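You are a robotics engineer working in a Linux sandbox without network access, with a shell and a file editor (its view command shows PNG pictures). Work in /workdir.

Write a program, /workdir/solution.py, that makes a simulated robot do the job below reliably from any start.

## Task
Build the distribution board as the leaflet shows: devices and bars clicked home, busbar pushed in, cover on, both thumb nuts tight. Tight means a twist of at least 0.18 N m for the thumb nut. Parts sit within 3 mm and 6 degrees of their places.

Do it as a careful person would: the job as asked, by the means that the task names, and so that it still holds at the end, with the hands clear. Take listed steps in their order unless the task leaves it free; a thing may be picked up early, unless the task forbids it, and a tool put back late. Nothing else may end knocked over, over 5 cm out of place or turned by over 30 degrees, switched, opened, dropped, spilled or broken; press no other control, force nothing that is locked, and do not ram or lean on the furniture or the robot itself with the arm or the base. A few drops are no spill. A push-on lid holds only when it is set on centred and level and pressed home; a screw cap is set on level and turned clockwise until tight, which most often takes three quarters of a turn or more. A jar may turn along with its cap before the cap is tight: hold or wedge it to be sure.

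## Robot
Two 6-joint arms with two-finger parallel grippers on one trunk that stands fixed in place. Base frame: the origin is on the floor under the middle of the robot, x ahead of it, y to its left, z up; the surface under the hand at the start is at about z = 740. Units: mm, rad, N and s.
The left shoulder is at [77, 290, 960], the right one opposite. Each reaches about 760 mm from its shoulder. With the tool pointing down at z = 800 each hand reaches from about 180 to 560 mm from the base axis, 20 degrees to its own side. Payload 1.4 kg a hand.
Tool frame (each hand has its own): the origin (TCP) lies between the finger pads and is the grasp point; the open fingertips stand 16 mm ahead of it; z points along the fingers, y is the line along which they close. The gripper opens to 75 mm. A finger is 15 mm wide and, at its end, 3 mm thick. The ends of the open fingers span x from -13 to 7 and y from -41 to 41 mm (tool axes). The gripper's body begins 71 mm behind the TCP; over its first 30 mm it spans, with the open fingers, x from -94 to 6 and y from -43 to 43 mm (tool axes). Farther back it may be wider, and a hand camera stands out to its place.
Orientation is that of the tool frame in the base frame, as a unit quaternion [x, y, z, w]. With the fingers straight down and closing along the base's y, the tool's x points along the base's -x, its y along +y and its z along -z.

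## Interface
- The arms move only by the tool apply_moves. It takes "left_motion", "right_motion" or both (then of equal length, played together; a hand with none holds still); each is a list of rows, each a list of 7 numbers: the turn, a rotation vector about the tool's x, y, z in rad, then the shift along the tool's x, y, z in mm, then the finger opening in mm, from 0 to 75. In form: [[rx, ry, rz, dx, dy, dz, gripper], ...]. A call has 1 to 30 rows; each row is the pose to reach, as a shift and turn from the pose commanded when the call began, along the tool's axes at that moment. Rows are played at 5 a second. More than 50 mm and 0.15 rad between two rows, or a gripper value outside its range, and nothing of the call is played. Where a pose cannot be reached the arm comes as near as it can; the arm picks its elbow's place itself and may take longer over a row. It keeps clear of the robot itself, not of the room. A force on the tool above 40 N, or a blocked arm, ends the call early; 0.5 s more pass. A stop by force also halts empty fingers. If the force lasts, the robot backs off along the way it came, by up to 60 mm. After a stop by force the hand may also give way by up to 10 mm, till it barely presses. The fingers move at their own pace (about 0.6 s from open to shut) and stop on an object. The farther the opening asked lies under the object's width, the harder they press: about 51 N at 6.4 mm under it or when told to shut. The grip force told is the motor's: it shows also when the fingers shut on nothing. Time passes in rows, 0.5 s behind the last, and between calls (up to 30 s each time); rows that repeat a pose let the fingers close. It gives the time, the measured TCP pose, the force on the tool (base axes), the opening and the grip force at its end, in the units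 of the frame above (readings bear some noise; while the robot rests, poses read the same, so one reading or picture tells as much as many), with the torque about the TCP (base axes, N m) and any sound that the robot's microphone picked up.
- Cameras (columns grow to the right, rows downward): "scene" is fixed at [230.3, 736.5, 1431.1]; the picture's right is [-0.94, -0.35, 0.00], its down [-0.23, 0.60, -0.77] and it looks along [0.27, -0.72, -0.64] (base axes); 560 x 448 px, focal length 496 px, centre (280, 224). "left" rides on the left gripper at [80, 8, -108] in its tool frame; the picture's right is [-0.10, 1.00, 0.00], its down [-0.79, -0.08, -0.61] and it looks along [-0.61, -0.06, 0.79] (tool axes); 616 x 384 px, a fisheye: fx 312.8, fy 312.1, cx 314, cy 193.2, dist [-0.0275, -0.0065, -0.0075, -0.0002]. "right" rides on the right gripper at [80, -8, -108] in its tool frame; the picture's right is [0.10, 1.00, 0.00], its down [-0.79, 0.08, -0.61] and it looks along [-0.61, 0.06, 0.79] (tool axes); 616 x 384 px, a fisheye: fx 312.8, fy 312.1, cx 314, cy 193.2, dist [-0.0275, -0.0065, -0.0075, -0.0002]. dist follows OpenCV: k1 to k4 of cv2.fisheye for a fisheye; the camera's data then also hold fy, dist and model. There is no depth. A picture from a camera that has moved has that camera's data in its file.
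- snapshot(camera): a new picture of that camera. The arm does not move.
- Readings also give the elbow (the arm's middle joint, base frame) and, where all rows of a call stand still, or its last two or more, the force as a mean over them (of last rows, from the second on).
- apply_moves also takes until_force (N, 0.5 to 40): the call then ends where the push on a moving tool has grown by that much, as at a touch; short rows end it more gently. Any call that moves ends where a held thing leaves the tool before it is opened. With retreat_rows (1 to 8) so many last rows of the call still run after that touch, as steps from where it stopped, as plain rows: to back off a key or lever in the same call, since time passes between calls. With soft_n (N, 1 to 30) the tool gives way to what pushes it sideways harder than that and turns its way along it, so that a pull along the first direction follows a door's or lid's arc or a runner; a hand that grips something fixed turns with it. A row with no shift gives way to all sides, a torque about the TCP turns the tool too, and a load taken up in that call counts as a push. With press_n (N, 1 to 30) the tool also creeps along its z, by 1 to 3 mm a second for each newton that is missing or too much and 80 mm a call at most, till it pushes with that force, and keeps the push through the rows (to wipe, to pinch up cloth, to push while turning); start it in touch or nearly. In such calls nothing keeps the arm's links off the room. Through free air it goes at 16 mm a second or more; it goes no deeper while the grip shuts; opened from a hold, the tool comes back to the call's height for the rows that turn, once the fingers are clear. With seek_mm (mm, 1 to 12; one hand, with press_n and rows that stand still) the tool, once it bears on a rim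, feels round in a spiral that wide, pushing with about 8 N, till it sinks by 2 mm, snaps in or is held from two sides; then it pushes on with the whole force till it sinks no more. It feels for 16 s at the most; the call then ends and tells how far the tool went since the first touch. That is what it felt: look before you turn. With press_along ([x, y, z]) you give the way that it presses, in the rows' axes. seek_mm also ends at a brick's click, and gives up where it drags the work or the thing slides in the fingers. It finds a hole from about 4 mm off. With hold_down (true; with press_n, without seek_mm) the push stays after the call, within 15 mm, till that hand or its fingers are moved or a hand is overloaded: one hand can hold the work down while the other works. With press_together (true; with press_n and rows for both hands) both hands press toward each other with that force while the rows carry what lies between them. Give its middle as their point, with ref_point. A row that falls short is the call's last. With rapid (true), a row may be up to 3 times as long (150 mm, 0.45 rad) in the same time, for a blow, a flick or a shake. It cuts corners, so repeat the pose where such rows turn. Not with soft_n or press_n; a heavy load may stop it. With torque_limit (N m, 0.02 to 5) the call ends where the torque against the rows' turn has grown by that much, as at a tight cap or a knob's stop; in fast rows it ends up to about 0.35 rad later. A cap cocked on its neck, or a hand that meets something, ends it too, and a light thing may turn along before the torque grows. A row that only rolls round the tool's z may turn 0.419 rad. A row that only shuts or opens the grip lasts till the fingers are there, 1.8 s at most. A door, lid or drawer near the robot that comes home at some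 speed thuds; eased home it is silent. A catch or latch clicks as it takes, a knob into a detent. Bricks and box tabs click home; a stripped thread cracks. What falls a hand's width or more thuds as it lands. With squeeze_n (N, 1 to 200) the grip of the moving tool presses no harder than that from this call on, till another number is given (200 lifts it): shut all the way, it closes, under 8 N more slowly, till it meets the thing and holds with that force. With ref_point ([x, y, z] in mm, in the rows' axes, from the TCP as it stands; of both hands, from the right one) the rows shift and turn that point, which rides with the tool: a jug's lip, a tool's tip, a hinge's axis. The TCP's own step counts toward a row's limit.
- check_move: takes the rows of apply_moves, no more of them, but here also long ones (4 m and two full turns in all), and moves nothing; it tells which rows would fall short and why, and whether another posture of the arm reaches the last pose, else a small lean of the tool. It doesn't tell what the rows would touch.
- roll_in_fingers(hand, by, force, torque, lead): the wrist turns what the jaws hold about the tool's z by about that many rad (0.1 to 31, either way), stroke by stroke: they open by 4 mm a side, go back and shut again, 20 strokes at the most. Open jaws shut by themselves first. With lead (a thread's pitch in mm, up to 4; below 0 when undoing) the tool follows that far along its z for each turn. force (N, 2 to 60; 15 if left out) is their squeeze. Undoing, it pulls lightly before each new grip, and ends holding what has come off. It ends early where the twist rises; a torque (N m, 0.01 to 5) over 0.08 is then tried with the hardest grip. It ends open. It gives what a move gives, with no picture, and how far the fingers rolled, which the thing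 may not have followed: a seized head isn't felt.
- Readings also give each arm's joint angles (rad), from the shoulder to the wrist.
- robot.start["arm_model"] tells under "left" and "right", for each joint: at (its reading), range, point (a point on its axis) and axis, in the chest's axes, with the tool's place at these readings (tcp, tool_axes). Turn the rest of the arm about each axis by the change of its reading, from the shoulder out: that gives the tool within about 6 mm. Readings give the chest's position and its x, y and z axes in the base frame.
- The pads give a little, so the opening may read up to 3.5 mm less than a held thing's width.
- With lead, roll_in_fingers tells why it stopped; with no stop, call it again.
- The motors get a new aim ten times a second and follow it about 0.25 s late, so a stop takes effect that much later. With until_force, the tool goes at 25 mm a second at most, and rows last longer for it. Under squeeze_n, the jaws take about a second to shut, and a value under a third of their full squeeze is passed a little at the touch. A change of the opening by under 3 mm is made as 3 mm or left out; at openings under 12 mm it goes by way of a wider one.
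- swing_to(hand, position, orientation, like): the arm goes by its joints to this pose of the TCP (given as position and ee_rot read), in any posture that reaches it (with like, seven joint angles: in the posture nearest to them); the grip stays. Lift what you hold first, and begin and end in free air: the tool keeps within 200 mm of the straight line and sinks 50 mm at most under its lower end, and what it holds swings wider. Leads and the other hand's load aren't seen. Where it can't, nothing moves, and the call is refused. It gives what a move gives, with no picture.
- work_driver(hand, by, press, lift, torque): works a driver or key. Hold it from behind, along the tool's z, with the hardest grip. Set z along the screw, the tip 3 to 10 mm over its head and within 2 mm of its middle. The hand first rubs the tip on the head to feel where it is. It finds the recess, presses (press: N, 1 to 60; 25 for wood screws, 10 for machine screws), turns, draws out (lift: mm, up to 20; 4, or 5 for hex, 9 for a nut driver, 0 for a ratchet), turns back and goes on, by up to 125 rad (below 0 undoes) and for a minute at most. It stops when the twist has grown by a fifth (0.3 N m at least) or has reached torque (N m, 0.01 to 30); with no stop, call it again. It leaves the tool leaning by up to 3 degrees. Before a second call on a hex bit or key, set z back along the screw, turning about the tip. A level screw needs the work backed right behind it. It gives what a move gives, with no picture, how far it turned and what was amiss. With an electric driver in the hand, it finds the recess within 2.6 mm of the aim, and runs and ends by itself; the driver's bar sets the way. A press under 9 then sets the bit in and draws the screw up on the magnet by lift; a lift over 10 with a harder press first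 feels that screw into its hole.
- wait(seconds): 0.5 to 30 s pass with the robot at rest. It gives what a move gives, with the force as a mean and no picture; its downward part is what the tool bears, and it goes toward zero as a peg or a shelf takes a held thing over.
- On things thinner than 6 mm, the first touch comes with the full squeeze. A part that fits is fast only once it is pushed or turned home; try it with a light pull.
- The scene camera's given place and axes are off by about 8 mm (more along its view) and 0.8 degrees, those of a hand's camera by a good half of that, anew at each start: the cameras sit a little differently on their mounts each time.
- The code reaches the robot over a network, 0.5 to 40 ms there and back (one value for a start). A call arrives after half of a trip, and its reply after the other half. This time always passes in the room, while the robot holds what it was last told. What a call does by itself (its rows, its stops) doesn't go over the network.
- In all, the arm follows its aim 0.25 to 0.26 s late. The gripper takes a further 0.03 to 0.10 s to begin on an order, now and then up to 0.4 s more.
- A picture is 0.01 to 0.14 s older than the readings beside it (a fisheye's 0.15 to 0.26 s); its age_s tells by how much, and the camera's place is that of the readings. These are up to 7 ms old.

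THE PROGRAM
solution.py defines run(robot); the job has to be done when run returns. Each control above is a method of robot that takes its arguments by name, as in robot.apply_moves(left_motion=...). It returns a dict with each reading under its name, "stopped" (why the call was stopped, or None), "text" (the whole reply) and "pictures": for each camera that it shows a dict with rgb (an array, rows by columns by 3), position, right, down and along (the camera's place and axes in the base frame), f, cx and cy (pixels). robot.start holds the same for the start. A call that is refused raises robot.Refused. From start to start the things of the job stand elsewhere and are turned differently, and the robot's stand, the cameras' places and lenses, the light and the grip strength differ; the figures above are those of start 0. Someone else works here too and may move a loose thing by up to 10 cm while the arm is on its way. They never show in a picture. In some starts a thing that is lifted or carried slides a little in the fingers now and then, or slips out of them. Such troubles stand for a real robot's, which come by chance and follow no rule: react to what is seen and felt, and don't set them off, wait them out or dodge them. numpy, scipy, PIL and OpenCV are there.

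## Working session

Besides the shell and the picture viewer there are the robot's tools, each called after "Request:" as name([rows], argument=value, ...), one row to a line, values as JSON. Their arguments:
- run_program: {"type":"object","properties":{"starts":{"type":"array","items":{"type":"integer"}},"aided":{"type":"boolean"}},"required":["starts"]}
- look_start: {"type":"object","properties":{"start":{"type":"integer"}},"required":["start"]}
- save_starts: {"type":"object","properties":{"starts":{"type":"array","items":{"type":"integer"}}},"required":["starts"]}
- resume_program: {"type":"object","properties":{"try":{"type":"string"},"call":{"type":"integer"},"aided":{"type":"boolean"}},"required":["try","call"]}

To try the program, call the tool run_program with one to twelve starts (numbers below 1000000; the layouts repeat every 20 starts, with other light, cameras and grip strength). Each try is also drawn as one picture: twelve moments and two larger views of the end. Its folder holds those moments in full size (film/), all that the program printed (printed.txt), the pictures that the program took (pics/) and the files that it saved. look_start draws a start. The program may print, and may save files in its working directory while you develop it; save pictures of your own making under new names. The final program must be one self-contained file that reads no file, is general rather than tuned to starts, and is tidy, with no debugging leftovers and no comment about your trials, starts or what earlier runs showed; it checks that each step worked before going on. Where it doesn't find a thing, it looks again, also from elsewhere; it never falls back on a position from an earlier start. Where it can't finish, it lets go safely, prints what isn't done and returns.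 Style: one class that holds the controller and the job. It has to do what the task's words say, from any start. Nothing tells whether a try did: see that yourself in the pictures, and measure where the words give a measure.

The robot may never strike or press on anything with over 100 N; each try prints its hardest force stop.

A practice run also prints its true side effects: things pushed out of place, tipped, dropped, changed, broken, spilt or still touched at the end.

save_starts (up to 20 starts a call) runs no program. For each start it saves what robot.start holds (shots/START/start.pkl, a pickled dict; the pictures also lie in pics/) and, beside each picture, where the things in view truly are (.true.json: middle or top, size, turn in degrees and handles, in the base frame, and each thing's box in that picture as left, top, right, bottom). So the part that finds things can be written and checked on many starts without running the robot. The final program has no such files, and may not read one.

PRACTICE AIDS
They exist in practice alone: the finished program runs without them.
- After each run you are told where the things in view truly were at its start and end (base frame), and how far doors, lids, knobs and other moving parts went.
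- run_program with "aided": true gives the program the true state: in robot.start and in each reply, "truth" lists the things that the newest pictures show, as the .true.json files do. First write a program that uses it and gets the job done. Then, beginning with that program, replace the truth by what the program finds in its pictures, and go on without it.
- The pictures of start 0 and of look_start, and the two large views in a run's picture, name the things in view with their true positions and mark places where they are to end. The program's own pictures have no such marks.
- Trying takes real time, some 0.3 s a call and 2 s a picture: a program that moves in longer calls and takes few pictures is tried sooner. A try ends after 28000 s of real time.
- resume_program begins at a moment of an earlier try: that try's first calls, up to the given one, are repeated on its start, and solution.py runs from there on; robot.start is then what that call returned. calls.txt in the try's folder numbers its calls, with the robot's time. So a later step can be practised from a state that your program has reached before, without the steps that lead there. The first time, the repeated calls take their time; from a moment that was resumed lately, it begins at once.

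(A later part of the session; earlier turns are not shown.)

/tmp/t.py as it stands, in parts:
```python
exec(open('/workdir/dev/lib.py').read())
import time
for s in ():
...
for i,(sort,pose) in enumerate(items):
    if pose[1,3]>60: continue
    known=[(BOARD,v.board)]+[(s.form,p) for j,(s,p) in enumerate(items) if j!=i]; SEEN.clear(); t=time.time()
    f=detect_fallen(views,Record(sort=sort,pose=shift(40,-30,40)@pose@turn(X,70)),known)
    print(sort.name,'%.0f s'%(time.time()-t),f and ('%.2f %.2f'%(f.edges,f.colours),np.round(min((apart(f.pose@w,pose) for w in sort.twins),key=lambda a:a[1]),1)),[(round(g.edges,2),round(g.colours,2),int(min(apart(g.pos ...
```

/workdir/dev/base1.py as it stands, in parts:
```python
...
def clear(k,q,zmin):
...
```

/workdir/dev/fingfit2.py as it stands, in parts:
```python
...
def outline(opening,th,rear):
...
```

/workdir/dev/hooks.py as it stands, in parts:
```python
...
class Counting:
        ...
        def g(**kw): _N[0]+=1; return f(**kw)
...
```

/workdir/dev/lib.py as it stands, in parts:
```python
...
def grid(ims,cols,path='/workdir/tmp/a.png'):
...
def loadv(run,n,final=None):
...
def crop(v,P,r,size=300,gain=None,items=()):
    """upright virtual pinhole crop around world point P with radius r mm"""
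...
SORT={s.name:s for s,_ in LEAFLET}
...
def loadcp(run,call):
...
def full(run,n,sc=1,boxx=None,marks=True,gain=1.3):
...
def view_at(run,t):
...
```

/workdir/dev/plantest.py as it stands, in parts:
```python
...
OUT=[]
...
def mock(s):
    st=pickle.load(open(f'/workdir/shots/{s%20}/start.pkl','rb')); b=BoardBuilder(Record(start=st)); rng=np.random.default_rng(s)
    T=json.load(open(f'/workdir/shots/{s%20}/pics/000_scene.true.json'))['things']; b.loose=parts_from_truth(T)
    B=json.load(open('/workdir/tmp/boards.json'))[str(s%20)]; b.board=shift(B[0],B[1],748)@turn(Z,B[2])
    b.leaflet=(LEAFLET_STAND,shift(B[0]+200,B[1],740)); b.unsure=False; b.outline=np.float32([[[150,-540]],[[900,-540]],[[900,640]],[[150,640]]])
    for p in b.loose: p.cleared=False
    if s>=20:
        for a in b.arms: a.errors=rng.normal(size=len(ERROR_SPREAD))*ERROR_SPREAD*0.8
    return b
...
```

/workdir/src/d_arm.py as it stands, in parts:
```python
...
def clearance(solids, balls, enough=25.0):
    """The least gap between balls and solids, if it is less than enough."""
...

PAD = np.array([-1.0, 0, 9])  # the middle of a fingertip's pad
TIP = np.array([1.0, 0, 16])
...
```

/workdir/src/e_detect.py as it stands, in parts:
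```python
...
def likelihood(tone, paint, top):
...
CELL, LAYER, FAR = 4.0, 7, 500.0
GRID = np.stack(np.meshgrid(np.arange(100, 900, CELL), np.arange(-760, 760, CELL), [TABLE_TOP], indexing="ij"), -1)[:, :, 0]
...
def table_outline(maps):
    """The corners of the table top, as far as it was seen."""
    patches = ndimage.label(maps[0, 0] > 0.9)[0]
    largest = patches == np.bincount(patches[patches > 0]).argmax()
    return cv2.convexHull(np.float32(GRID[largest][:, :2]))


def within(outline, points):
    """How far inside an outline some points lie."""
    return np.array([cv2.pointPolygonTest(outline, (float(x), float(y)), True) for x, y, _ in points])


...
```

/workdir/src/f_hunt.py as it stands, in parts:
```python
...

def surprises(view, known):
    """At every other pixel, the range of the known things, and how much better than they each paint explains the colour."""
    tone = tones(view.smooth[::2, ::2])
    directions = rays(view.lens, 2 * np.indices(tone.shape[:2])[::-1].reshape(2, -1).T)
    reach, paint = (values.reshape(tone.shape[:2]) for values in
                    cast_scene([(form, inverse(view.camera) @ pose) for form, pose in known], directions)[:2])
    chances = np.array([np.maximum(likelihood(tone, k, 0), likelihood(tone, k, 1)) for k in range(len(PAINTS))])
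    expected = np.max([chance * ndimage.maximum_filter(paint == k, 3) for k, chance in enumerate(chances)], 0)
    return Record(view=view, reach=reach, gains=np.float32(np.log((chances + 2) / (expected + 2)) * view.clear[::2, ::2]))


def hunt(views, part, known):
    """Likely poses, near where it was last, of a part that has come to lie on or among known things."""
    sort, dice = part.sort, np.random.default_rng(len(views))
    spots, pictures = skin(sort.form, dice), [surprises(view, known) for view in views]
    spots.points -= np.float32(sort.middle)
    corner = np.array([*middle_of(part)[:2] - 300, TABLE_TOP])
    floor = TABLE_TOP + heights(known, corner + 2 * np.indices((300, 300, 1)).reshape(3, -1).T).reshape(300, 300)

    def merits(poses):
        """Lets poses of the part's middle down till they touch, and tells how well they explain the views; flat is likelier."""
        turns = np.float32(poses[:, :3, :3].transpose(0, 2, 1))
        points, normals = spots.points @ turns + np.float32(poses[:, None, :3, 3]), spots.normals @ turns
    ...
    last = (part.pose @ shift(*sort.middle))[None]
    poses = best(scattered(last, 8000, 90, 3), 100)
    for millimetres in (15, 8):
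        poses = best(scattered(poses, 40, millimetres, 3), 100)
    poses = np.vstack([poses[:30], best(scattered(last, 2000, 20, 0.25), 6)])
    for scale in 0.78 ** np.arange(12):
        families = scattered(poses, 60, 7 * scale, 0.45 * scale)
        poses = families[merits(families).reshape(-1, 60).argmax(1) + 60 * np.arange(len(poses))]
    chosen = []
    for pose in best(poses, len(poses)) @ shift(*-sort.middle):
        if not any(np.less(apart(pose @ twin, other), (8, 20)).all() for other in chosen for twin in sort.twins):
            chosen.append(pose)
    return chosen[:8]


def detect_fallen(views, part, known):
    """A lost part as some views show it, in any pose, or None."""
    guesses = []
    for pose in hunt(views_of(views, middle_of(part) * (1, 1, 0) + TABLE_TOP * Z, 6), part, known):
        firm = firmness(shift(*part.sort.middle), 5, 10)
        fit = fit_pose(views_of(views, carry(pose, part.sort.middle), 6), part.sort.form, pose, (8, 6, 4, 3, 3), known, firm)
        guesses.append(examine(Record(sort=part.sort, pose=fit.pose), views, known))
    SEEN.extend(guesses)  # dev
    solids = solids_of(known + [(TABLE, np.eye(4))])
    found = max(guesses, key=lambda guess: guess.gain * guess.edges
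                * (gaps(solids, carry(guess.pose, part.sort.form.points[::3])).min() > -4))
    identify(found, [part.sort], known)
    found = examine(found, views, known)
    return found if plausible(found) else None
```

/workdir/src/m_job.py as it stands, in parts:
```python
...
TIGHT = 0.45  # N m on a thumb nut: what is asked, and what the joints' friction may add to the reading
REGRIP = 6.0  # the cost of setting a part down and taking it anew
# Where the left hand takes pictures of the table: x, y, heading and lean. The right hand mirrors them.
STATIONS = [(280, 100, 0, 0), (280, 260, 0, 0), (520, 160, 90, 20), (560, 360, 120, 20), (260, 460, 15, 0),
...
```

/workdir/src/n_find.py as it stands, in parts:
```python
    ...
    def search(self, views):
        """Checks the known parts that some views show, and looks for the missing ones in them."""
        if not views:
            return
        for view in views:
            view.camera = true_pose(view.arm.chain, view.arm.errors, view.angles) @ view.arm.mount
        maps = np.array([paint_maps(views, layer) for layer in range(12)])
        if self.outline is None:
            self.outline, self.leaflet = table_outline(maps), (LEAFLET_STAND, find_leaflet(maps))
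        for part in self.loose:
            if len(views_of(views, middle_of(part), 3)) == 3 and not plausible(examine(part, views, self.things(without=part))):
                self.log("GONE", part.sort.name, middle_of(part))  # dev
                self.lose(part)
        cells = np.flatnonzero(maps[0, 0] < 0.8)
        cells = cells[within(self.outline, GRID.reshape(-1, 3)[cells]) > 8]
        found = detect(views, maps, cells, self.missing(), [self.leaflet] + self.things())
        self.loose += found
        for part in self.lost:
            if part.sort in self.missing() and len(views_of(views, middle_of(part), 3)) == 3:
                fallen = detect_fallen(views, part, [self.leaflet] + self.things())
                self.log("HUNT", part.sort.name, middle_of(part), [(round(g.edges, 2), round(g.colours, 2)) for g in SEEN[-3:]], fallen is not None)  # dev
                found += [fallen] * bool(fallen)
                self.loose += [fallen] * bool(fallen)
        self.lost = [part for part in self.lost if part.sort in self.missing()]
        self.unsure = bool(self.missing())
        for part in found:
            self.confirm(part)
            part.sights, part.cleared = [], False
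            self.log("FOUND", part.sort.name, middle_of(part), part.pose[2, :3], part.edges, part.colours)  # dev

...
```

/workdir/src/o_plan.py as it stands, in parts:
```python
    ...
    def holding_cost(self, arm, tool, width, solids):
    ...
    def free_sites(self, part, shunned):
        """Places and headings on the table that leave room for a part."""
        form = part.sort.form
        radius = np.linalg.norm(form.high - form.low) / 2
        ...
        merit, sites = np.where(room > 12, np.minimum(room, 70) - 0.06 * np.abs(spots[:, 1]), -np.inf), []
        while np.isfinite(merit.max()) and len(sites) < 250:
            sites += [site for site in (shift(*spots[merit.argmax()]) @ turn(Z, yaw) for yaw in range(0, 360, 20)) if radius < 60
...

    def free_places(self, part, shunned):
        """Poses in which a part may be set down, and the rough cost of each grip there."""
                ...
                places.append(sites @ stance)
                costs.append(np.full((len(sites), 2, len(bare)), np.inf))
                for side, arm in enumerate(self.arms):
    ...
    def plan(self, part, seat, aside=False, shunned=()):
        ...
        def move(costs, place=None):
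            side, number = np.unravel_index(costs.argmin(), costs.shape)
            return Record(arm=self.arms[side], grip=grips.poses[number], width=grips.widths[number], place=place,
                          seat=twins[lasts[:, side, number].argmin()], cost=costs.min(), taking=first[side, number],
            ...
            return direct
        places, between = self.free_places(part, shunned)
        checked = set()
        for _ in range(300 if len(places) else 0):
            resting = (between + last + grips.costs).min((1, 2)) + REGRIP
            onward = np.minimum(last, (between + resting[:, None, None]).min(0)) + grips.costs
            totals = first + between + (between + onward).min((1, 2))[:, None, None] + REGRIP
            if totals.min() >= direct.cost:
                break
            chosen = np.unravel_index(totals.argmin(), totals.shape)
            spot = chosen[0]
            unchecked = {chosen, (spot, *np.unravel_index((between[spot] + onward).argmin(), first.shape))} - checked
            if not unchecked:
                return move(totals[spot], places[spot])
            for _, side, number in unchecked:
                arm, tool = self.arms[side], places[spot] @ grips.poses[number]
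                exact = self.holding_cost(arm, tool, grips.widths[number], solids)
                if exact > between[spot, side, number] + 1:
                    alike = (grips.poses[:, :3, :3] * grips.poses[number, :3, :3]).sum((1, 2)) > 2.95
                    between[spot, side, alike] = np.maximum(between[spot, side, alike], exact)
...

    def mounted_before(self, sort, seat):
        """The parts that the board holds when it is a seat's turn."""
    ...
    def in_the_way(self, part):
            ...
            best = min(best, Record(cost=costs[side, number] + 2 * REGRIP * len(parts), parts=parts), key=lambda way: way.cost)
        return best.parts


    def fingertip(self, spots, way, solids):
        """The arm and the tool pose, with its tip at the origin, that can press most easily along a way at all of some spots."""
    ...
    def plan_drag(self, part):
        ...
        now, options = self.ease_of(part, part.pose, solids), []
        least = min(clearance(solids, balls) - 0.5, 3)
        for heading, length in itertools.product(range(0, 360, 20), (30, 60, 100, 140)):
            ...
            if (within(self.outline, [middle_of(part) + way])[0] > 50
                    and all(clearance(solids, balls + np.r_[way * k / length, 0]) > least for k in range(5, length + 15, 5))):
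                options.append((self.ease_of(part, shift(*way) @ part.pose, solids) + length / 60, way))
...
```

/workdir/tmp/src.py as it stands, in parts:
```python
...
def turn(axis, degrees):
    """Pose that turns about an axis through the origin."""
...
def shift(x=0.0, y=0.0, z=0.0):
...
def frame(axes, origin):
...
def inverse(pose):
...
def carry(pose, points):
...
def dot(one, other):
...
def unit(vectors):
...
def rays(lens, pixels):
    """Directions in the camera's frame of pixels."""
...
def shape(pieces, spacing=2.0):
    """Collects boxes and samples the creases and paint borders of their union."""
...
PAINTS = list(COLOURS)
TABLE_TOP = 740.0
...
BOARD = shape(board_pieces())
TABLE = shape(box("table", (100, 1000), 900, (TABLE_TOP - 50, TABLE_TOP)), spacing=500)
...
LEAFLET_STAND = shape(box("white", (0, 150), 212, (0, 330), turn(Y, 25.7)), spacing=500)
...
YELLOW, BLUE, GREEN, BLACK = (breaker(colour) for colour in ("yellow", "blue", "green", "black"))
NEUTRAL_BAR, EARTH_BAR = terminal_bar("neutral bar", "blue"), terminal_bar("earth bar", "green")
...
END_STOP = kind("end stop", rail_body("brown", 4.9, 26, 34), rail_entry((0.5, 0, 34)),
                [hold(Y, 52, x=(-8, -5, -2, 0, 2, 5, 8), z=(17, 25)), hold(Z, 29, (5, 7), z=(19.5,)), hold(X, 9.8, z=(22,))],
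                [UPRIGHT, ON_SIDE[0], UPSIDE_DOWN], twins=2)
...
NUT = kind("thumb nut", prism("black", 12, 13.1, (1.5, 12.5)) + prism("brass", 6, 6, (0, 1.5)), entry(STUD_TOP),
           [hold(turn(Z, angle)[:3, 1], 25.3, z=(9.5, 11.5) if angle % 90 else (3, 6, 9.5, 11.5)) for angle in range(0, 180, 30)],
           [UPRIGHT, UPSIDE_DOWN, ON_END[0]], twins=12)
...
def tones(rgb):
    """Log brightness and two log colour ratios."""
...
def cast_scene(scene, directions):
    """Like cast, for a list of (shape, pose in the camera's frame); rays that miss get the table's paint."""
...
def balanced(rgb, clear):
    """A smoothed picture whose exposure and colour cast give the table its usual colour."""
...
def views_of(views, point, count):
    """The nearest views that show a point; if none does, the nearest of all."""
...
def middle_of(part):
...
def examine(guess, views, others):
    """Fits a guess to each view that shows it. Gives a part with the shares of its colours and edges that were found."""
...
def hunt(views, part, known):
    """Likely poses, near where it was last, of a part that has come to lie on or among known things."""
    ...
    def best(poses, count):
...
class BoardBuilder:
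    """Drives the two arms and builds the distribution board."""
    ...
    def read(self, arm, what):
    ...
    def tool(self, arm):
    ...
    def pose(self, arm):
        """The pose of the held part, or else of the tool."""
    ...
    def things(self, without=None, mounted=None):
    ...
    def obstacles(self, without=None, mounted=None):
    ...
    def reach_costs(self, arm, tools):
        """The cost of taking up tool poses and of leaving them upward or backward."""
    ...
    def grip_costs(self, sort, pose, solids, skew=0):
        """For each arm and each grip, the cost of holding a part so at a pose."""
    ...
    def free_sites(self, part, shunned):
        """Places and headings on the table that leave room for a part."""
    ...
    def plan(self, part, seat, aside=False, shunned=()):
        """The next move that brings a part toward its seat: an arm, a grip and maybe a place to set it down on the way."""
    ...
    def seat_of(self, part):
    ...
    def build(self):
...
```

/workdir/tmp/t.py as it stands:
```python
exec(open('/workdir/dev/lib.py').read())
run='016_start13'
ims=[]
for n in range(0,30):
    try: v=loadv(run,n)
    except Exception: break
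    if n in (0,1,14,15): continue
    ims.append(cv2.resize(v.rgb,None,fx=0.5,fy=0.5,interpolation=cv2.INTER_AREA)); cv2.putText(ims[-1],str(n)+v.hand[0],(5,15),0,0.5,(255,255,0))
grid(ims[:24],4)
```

```bash
cd /workdir; cat > /tmp/p.py <<'E'
__name__='x'
exec(open('/workdir/dev/plantest.py').read())
b=mock(0)
p=[p for p in b.loose if p.sort is NEUTRAL_BAR][0]
print(p.pose.round(2))
for k in range(3):
    t=time.time(); m=b.plan(p,b.seat_of(p)); print(m.cost,m.taking,m.width,m.place,time.time()-t)
    if m.place is None: break
    p.pose=m.place
E
python /tmp/p.py; git status 2>/dev/null | head -3
```

```text
[[  -0.77    0.     -0.64  552.91]
 [  -0.64   -0.      0.77 -291.23]
 [   0.      1.      0.    747.  ]
 [   0.      0.      0.      1.  ]]
25.55946088685444 1.2035504527608833 56.0 [[  -0.94    0.     -0.34  303.68]
 [  -0.34   -0.      0.94 -290.1 ]
 [   0.      1.      0.    747.  ]
 [   0.      0.      0.      1.  ]] 2.5106377601623535
18.908381398270656 6.203932955002282 56.0 [[  0.5   -0.87   0.   280.  ]
 [  0.87   0.5    0.   460.  ]
 [  0.     0.     1.   740.  ]
 [  0.     0.     0.     1.  ]] 1.5702834129333496
3.3164974776198415 1.6551549506806738 56.0 None 0.7936117649078369
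```

```bash
cd /workdir; cat > /tmp/p.py <<'E'
__name__='x'
exec(open('/workdir/dev/plantest.py').read())
b=mock(0)
_lp0=BoardBuilder.log_plan
def lp(b,p,m): _lp0(b,p,m); print(OUT[-1],m.taking,middle_of(p).round(),flush=True)
BoardBuilder.log_plan=lp
def dr(b,part):
    m=b.plan(part,b.seat_of(part)); print('drag?',m.cost,m.taking,middle_of(part).round(),part.pose[2,:3]); 
    c=b.grip_costs(part.sort,part.pose,b.obstacles(without=part)); print(c.min(),(c+part.sort.grips.costs).min())
    raise SystemExit
BoardBuilder.drag=dr
b.build()
E
python /tmp/p.py
```

```text
 bubus:r14[40>40]s 3.5869032168044512 [634.  -9. 747.]
 nebar:r26[5>5] 1.2035504527608833 [ 546. -283.  747.]
drag? inf inf [ 460. -300.  747.] [0. 1. 0.]
0.29880498717777065 1.1276918655952521
```

```bash
cd /workdir; cat > /tmp/p.py <<'E'
__name__='x'
exec(open('/workdir/dev/plantest.py').read())
b=mock(0)
def dr(b,part):
    hc=BoardBuilder.holding_cost; L=[]
    def h(b,arm,tool,w,solids):
        c=hc(b,arm,tool,w,solids); L.append((arm.name[0],tool[:3,3].round(),tool[:3,2].round(2),float(b.reach_costs(arm,tool)),float(c))); return c
    BoardBuilder.holding_cost=h
    m=b.plan(part,b.seat_of(part)); print(len(L),len(b.free_sites(part,())))
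    for l in L[:12]+L[::40]: print(*l)
    c=b.grip_costs(part.sort,part.pose,b.obstacles(without=part)); g=part.sort.grips
    ok=np.isfinite(c[0]); T=part.pose@g.poses[ok]
    print(np.unique(np.c_[g.widths[ok],np.round(np.degrees(np.arccos(-g.poses[ok][:,2,2])))],axis=0).tolist())
    raise SystemExit
BoardBuilder.drag=dr
b.build()
E
python /tmp/p.py
```

```text
82 252
r [ 458. -296.  764.] [ 0.14 -0.4  -0.91] 0.027261419200573584 0.22473901199690174
r [ 457. -291.  764.] [ 0.22 -0.6  -0.77] 0.04996616129069106 inf
r [ 457. -309.  764.] [ 0.22  0.6  -0.77] 0.050015001903942785 inf
r [ 458. -304.  764.] [ 0.14  0.4  -0.91] 0.02724077836740555 0.2247183711637337
r [286.  52. 764.] [-0.41  0.49 -0.77] 0.04908154739154217 inf
r [283.  56. 764.] [-0.27  0.32 -0.91] 0.028825000307484874 0.226302593103813
r [270.  62. 764.] [ 0.63 -0.11 -0.77] 0.06323909407926308 inf
r [275.  61. 764.] [ 0.42 -0.07 -0.91] 0.024760565520002834 inf
r [366.  52. 764.] [-0.41  0.49 -0.77] 0.06288476551832428 inf
r [363.  56. 764.] [-0.27  0.32 -0.91] 0.04628889916644314 0.24376649196277128
r [351.  65. 764.] [ 0.56 -0.32 -0.77] 0.06609444231344203 inf
r [356.  62. 764.] [ 0.37 -0.21 -0.91] 0.047610722316956365 inf
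r [ 458. -296.  764.] [ 0.14 -0.4  -0.91] 0.027261419200573584 0.22473901199690174
l [352.  70. 757.] [ 0.49 -0.59 -0.64] 0.13066606619570667 inf
r [431. 218. 757.] [ 0.75  0.13 -0.64] 3.51090174602273 inf
[[21.5, 90.0], [56.0, 40.0], [56.0, 45.0], [56.0, 50.0], [56.0, 55.0], [56.0, 60.0], [56.0, 65.0], [56.0, 70.0], [56.0, 75.0], [56.0, 80.0], [56.0, 85.0], [56.0, 90.0], [56.0, 95.0], [56.0, 100.0], [56.0, 105.0]]
```

```bash
cd /workdir; python - <<'E'
import re
p='src/o_plan.py'; s=open(p).read()
a=s.index("        places, between = self.free_places(part, shunned)\n"); b=s.index("    def mounted_before")
s=s[:a]+'''        places, between = self.free_places(part, shunned)
        checked = set()
        for _ in range(300 if len(places) else 0):
            totals, steps = cheapest_way(first, between, last, grips.costs)
            if totals.min() >= direct.cost:
                break
            if checked.issuperset(steps):
                return move(totals, places[steps[0][0]])
            for spot, side, number in set(steps) - checked:
                exact = self.holding_cost(self.arms[side], places[spot] @ grips.poses[number], grips.widths[number], solids)
                if exact > between[spot, side, number] + 1:
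                    alike = (grips.poses[:, :3, :3] * grips.poses[number, :3, :3]).sum((1, 2)) > 2.95
                    between[spot, side, alike] = np.maximum(between[spot, side, alike], exact)
                between[spot, side, number] = exact
            checked.update(steps)
        return direct

'''+s[b:]
s=s.replace("while np.isfinite(merit.max()) and len(sites) < 250:","while np.isfinite(merit.max()) and len(sites) < 500:")
s=s.replace("np.full((len(sites), 2, len(bare)), np.inf))","np.full((len(sites), 2, len(bare)), np.inf, np.float32))")
s=s.replace('''            side, number = np.unravel_index(costs.argmin(), costs.shape)
            return Record(arm=self.arms[side], grip''','''            side, number = least(costs)
            return Record(arm=self.arms[side], grip''')
s=s.replace("        least = min(clearance(solids, balls) - 0.5, 3)","        needed = min(clearance(solids, balls) - 0.5, 3)").replace("np.r_[way * k / length, 0]) > least for","np.r_[way * k / length, 0]) > needed for")
s=s.replace("        return best.parts\n\n\n","        return best.parts\n\n")
open(p,'w').write(s)
p='src/d_arm.py'; s=open(p).read()
s+='''

def least(costs):
    return np.unravel_index(costs.argmin(), costs.shape)


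def cheapest_way(first, between, last, grip_costs):
    """The best way to a seat by one or two places on the table, from the costs of each arm's grips at the start,
    at each place and at the seat. Gives the total for each first grip, and the way's (place, arm, grip) steps."""
    finishing = between + np.float32(last + grip_costs)
    detour = between + (finishing.min((1, 2), keepdims=True) + REGRIP)
    retaking = between + np.float32(np.minimum(last, detour.min(0)) + grip_costs)
    totals = between + np.float32(first) + (retaking.min((1, 2), keepdims=True) + REGRIP)
    chosen = least(totals)
    side, number = least(retaking[chosen[0]])
    steps, further = [chosen, (chosen[0], side, number)], detour[:, side, number].argmin()
    if detour[further, side, number] < last[side, number]:
        steps += [(further, side, number), (further, *least(finishing[further]))]
    return totals[chosen[0]], steps
'''
s=s.replace("PAD = np.array([-1.0, 0, 9])","REGRIP = 6.0  # the cost of setting a part down and taking it anew\nPAD = np.array([-1.0, 0, 9])")
open(p,'w').write(s)
p='src/m_job.py'; s=open(p).read()
s=s.replace("REGRIP = 6.0  # the cost of setting a part down and taking it anew\n","")
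open(p,'w').write(s)
E
cat > dev/pt.sh <<'E'
cd /workdir; export OMP_NUM_THREADS=1; (python dev/plantest.py $1 > /tmp/o1 2>&1 &  python dev/plantest.py $2 > /tmp/o2 2>&1; wait); cat /tmp/o1 /tmp/o2
E
V=1 sh dev/pt.sh "0 1 2" "20 40 31"
```

```text
0 OK 29 moves 57s  EARLY busbar bubus:r14[40>40]s nebar:r26[5>5] nebar:r18[50>40] nebar:r2[25>25]| grbre:l9[20>20] eabar:l28[25>25] eabar:r18[50>40] eabar:r2[5>5]| maswi:l11[0>0] maswi:r4[50>40]| eabre:l10[0>0] eabre:r2[50>40]| yebre:l8[35>35] yebre:r2[15>15]| blbre:l4[40>40]| grbre:r2[30>30]| blbre:l8[5>5] blbre:r1[0>0]| blbre:r2[20>20]| grbre:r2[45>45]| arsoc:r5[25>65]| ensto:r15[5>5] ensto:r6[35>55]| arcar:r12[0>0] arcar:r4[45>45]| bubus:r3[45>45]| cocov:r9[30>30] cocov:r1[0>0]| thnut:r10[15>15]|
1 OK 22 moves 29s  nebar:r28[35>35] nebar:r19[50>40] nebar:l3[25>25]| eabar:r18[50>40] eabar:r2[25>25]| maswi:l10[45>45] maswi:r3[40>50]| eabre:l8[30>30] eabre:l1[20>20]| yebre:l2[25>25]| blbre:l2[30>30]| grbre:r3[50>50]| blbre:r5[65>65]| blbre:l4[40>40]| grbre:l8[60>60] grbre:r1[20>20]| arsoc:r3[45>45]| ensto:r6[45>45]| arcar:r5[30>60]| bubus:l3[45>45]| cocov:r1[5>5]| thnut:r10[15>15]|
2 OK 28 moves 40s  EARLY busbar bubus:r13[30>30] EARLY neutral b nebar:r31[45>45]s nebar:r19[50>40] nebar:l3[35>35]| eabar:l25[20>20] eabar:r18[50>40] eabar:r2[15>15]| maswi:l8[30>60] maswi:l1[15>15]| eabre:l20[35>35] eabre:l8[45>45] eabre:l1[20>20]| yebre:l2[25>25]| blbre:l8[20>20] blbre:r2[20>20]| grbre:l8[15>15] grbre:r2[20>20]| blbre:l3[35>35]| blbre:l4[35>35]| grbre:l5[40>40]| arsoc:l11[15>15] arsoc:r3[45>45]| ensto:l18[30>30] ensto:r7[50>40]| arcar:r5[45>45]| bubus:r3[45>45]| cocov:r1[5>5]| thnut:r15[25>25]|
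20 OK 30 moves 59s  EARLY busbar bubus:r13[40>40]s nebar:r26[5>5] nebar:r18[50>40] nebar:r3[25>25]| grbre:l9[20>20] eabar:l28[25>25] eabar:r18[50>40] eabar:r2[5>5]| maswi:l15[10>10] maswi:l8[30>60] maswi:l1[20>20]| eabre:l10[0>0] eabre:r3[50>40]| yebre:l8[35>35] yebre:r2[15>15]| blbre:l4[40>40]| grbre:r2[40>40]| blbre:l8[10>10] blbre:r1[20>20]| blbre:r2[20>20]| grbre:r2[30>30]| arsoc:r5[25>65]| ensto:r15[5>5] ensto:r6[35>55]| arcar:r12[0>0] arcar:r4[45>45]| bubus:r3[45>45]| cocov:r9[30>30] cocov:r1[0>0]| thnut:r10[15>15]|
40 OK 30 moves 43s  EARLY busbar bubus:r14[40>40]s nebar:r26[5>5] nebar:r19[50>40] nebar:r3[25>25]| grbre:l9[20>20] eabar:l28[25>25] eabar:r18[50>40] eabar:r2[5>5]| maswi:l15[10>10] maswi:l8[30>60] maswi:l1[20>20]| eabre:l10[0>0] eabre:r3[50>40]| yebre:l8[35>35] yebre:r2[15>15]| blbre:l4[40>40]| grbre:r2[40>40]| blbre:l8[15>15] blbre:r2[20>20]| blbre:r2[20>20]| grbre:r2[30>30]| arsoc:r5[25>65]| ensto:r15[5>5] ensto:r6[35>55]| arcar:r12[0>0] arcar:r4[45>45]| bubus:r3[45>45]| cocov:r9[15>15] cocov:r1[0>0]| thnut:r10[15>15]|
31 OK 27 moves 38s  EARLY busbar bubus:r15[45>45] EARLY cover DRAG cover r [-132.   48.] lean 25 nebar:r29[25>25] nebar:l19[50>40] nebar:r4[40>40]| eabar:l26[5>5] eabar:r19[50>40] eabar:r3[25>25]| maswi:l8[40>50] maswi:l1[30>30]| eabre:l9[45>45] eabre:r2[15>15]| yebre:l9[45>45] yebre:r2[35>35]| blbre:r2[35>35]| grbre:l8[10>10] grbre:r2[40>40]| blbre:l9[60>60] blbre:r1[10>10]| blbre:r3[55>55]| grbre:r1[10>10]| arsoc:r11[0>0] arsoc:r3[45>45]| ensto:r6[45>45]| arcar:r5[45>45]| bubus:l3[45>45]| cocov:r4[10>10]| thnut:r11[10>10]|
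```

```bash
cd /workdir; python - <<'E'
p='src/f_hunt.py'; s=open(p).read()
s=s.replace('''    chosen = []
    for pose in best(poses, len(poses)) @ shift(*-sort.middle):
''','''    poses, chosen = best(poses, len(poses)), []
    level = np.array([frame(stance[:3, :3], poses[0, :3, 3]) for stance in sort.stances])
    for pose in np.vstack([best(level, 3), poses]) @ shift(*-sort.middle):
''').replace("return chosen[:8]","return chosen[:10]")
open(p,'w').write(s)
E
python /tmp/t.py 2>&1 | cut -c1-330
```

```text
cover 6 s ('0.67 1.01', array([1., 0.])) [(np.float64(0.05), np.float64(-0.27), 29), (np.float64(0.66), np.float64(0.88), 179), (np.float64(0.66), np.float64(0.88), 179), (np.float64(0.67), np.float64(1.01), 0), (np.float64(0.66), np.float64(0.88), 179), (np.float64(0.29), np.float64(1.07), 179), (np.float64(0.31), np.float64(1.
main switch 6 s ('0.72 0.90', array([0.9, 0.1])) [(np.float64(0.72), np.float64(0.9), 0), (np.float64(0.15), np.float64(0.42), 124), (np.float64(0.09), np.float64(0.2), 88), (np.float64(0.72), np.float64(0.9), 0), (np.float64(0.14), np.float64(0.46), 160), (np.float64(0.07), np.float64(0.18), 84)]
arrester socket 6 s ('0.58 1.03', array([1.4, 0.3])) [(np.float64(0.12), np.float64(0.57), 107), (np.float64(0.14), np.float64(0.57), 180), (np.float64(0.14), np.float64(0.26), 98), (np.float64(0.58), np.float64(1.03), 0), (np.float64(0.14), np.float64(0.71), 33), (np.float64(0.19), np.float64(0.82), 166)]
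end stop 5 s ('0.45 0.67', array([1.3, 0. ])) [(np.float64(0.23), np.float64(0.58), 177), (np.float64(0.15), np.float64(0.44), 89), (np.float64(0.12), np.float64(0.4), 91), (np.float64(0.47), np.float64(0.69), 0), (np.float64(0.25), np.float64(0.59), 173)]
arrester cartridge 6 s ('0.64 0.56', array([2.2, 0.2])) [(np.float64(0.4), np.float64(0.53), 89), (np.float64(0.13), np.float64(0.31), 93), (np.float64(0.22), np.float64(0.16), 113), (np.float64(0.64), np.float64(0.56), 0), (np.float64(0.63), np.float64(0.55), 179), (np.float64(0.4), np.float64(0.54), 90), (np.float64(0.4), np.f
thumb nut 3 s None [(np.float64(0.11), np.float64(0.83), 18), (np.float64(0.09), np.float64(0.42), 105), (np.float64(0.08), np.float64(0.65), 164), (np.float64(0.15), np.float64(0.59), 80), (np.float64(0.13), np.float64(0.57), 68), (np.float64(0.03), np.float64(0.65), 81), (np.float64(0.02), np.float64(0.6), 80), (np.float64(0.0
thumb nut 4 s None [(np.float64(0.11), np.float64(0.45), 16), (np.float64(0.2), np.float64(0.34), 150), (np.float64(0.21), np.float64(0.39), 98), (np.float64(0.15), np.float64(0.36), 98), (np.float64(0.18), np.float64(0.38), 102), (np.float64(0.19), np.float64(0.4), 105), (np.float64(0.15), np.float64(0.58), 21), (np.float64(0.2
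```

```bash
cd /workdir; cat > /tmp/t2.py <<'E'
exec(open('/workdir/dev/lib.py').read())
run='031_start207'
n1=view_at(run,571.6); views=[loadv(run,n) for n in range(n1-11,n1+1)]
for v in views: v.smooth=balanced(v.rgb,v.clear)
v=views[-1]; items=[(SORT[k],v.board@s) for k,s in v.mounted]+[(SORT[k],p) for k,p in v.loose]
ims=[]
for i,(sort,pose) in enumerate(items):
    if sort is not NUT: continue
    known=[(BOARD,v.board)]+[(s.form,p) for j,(s,p) in enumerate(items) if j!=i]
    part=Record(sort=sort,pose=shift(40,-30,40)@pose@turn(X,70))
    vs=views_of(views, middle_of(part) * (1, 1, 0) + TABLE_TOP * Z, 6)
    H=hunt(vs,part,known); m=carry(pose,sort.middle); print(m)
    for h in H[:6]: print(carry(h,sort.middle)-m,h[2,:3])
    e=examine(Record(sort=sort,pose=pose),views,known); print('true',e.edges,e.colours,[(carry(P,sort.middle)-m).round(1) for _,P in e.sights])
    ims+=[crop(w,m,40,200,items=[(sort.form,inverse(w.camera)@H[0])]) for w in vs]
grid(ims,6)
E
python /tmp/t2.py
```

```text
[ 491.47 -168.1   746.25]
[ 248.81 -364.37   -0.  ] [0. 0. 1.]
[ 248.81 -364.37    6.4 ] [0. 1. 0.]
[ 248.81 -364.37   -0.  ] [ 0.  0. -1.]
[ 248.81 -364.37    7.14] [0.03 0.97 0.22]
[ 239.72 -370.73    7.24] [0.05 0.97 0.24]
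[ 213.31 -401.38    6.69] [0.99 0.03 0.11]
true 0.5406641474098159 0.6720310082969556 [array([ 0.3, -1.9, -0. ]), array([-0.6, -0. , -0.3]), array([-0.1, -4.3, -0.3]), array([1.9, 1. , 0.1]), array([ 2.4, -0.7,  0.1])]
[635.93 -31.14 746.25]
[240.84 -85.32  -0.  ] [0. 0. 1.]
[240.84 -85.32  -0.  ] [ 0.  0. -1.]
[240.84 -85.32   6.4 ] [0. 1. 0.]
[240.84 -85.32   6.73] [0.04 1.   0.06]
[240.14 -86.1    6.74] [-0.99  0.06  0.14]
[234.11 -88.61   6.46] [0.98 0.12 0.14]
true 0.5058741570800065 0.5593960571527361 [array([ 0.2, -2.8, -0.2]), array([ 2.9, -1.1,  0.1]), array([ 0.4, -6. , -0.4]), array([-0.4,  0.6, -0.3])]
```

```bash
cd /workdir; python - <<'E'
p='src/e_detect.py'; s=open(p).read()
s=s.replace('''    return cv2.convexHull(np.float32(GRID[largest][:, :2]))
''','''    return cv2.convexHull(np.float32(GRID[largest][:, :2]))[:, 0]
''').replace('''    return np.array([cv2.pointPolygonTest(outline, (float(x), float(y)), True) for x, y, _ in points])
''','''    inward = unit(np.roll(outline, -1, 0) - outline)[:, ::-1] * (-1, 1)
    return (np.asarray(points)[..., :2] @ inward.T - dot(outline, inward)).min(-1)
''')
open(p,'w').write(s)
p='src/f_hunt.py'; s=open(p).read()
a=s.index("def surprises"); b=s.index("def hunt")
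s=s[:a]+'''def surprises(view, known, outline):
    """At every other pixel, the range of the known things, and how much better than they each paint explains the colour.
    The leaflet and what lies beyond the table may have any colour."""
    tone = tones(view.smooth[::2, ::2])
    directions = rays(view.lens, np.stack(np.indices(tone.shape[:2])[::-1], -1).reshape(-1, 2) * 2)
    scene = known + [(TABLE, np.eye(4))]
    reach, paint, _, owner = cast_scene([(form, inverse(view.camera) @ pose) for form, pose in scene], directions)
    modelled = (np.array([form is not LEAFLET_STAND for form, _ in scene] + [False])[owner]
                & (within(outline, carry(view.camera, directions * np.minimum(reach, 2 * FAR)[:, None])) > 5))
    reach, paint, modelled = (values.reshape(tone.shape[:2]) for values in (reach, paint, modelled))
    chances = np.array([np.maximum(likelihood(tone, k, 0), likelihood(tone, k, 1)) for k in range(len(PAINTS))])
    expected = np.max([chance * ndimage.maximum_filter(paint == k, 3) for k, chance in enumerate(chances)], 0)
    gains = np.log((chances + 2) / (expected + 2)) * (view.clear[::2, ::2] & modelled)
    return Record(view=view, reach=reach, gains=np.float32(gains))


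'''+s[b:]
s=s.replace("def hunt(views, part, known):","def hunt(views, part, known, outline):").replace("[surprises(view, known) for","[surprises(view, known, outline) for")
s=s.replace("def detect_fallen(views, part, known):","def detect_fallen(views, part, known, outline):").replace("6), part, known):","6), part, known, outline):")
open(p,'w').write(s)
p='src/n_find.py'; s=open(p).read()
s=s.replace("detect_fallen(views, part, [self.leaflet] + self.things())","detect_fallen(views, part, [self.leaflet] + self.things(), self.outline)")
open(p,'w').write(s)
p='dev/plantest.py'; s=open(p).read()
s=s.replace("np.float32([[[150,-540]],[[900,-540]],[[900,640]],[[150,640]]])","np.float32([[150,-540],[900,-540],[900,640],[150,640]])")
open(p,'w').write(s)
s=open('/tmp/t.py').read()
s=s.replace("known=[(BOARD,v.board)]","cp=loadcp(run,int(sorted(glob.glob('/workdir/runs/%s/cp*'%run))[0][-8:-4]))[0]; known=[cp.leaflet,(BOARD,v.board)]").replace("@turn(X,70)),known)","@turn(X,70)),known,cp.outline[:,0])").replace("round(g.edges,2),round(g.colours,2)","int(100*g.edges),int(100*g.colours)").replace("import time","import time,glob").replace("if pose[1,3]>60: continue","if sort not in (NUT,BLACK,END_STOP): continue")
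open('/tmp/t.py','w').write(s)
E
python /tmp/t.py 2>&1 | cut -c1-330
```

```text
black breaker 3 s ('0.57 0.72', array([1.5, 0.9])) [(13, 9, 120), (17, 53, 110), (21, 31, 119), (52, 70, 0), (57, 73, 4), (16, 34, 90), (11, 39, 139), (34, 51, 68), (15, 39, 73), (18, 36, 83)]
end stop 6 s ('0.45 0.67', array([1.3, 0. ])) [(24, 57, 177), (14, 44, 91), (14, 36, 94), (46, 68, 0), (26, 59, 173)]
thumb nut 3 s ('0.54 0.66', array([ 1. , 13.2])) [(53, 66, 13), (23, 44, 92), (39, 54, 180)]
thumb nut 4 s ('0.50 0.55', array([ 1.6, 10.7])) [(48, 54, 10), (31, 47, 156), (36, 42, 59), (43, 35, 69), (38, 37, 66), (17, -8, 89)]
```

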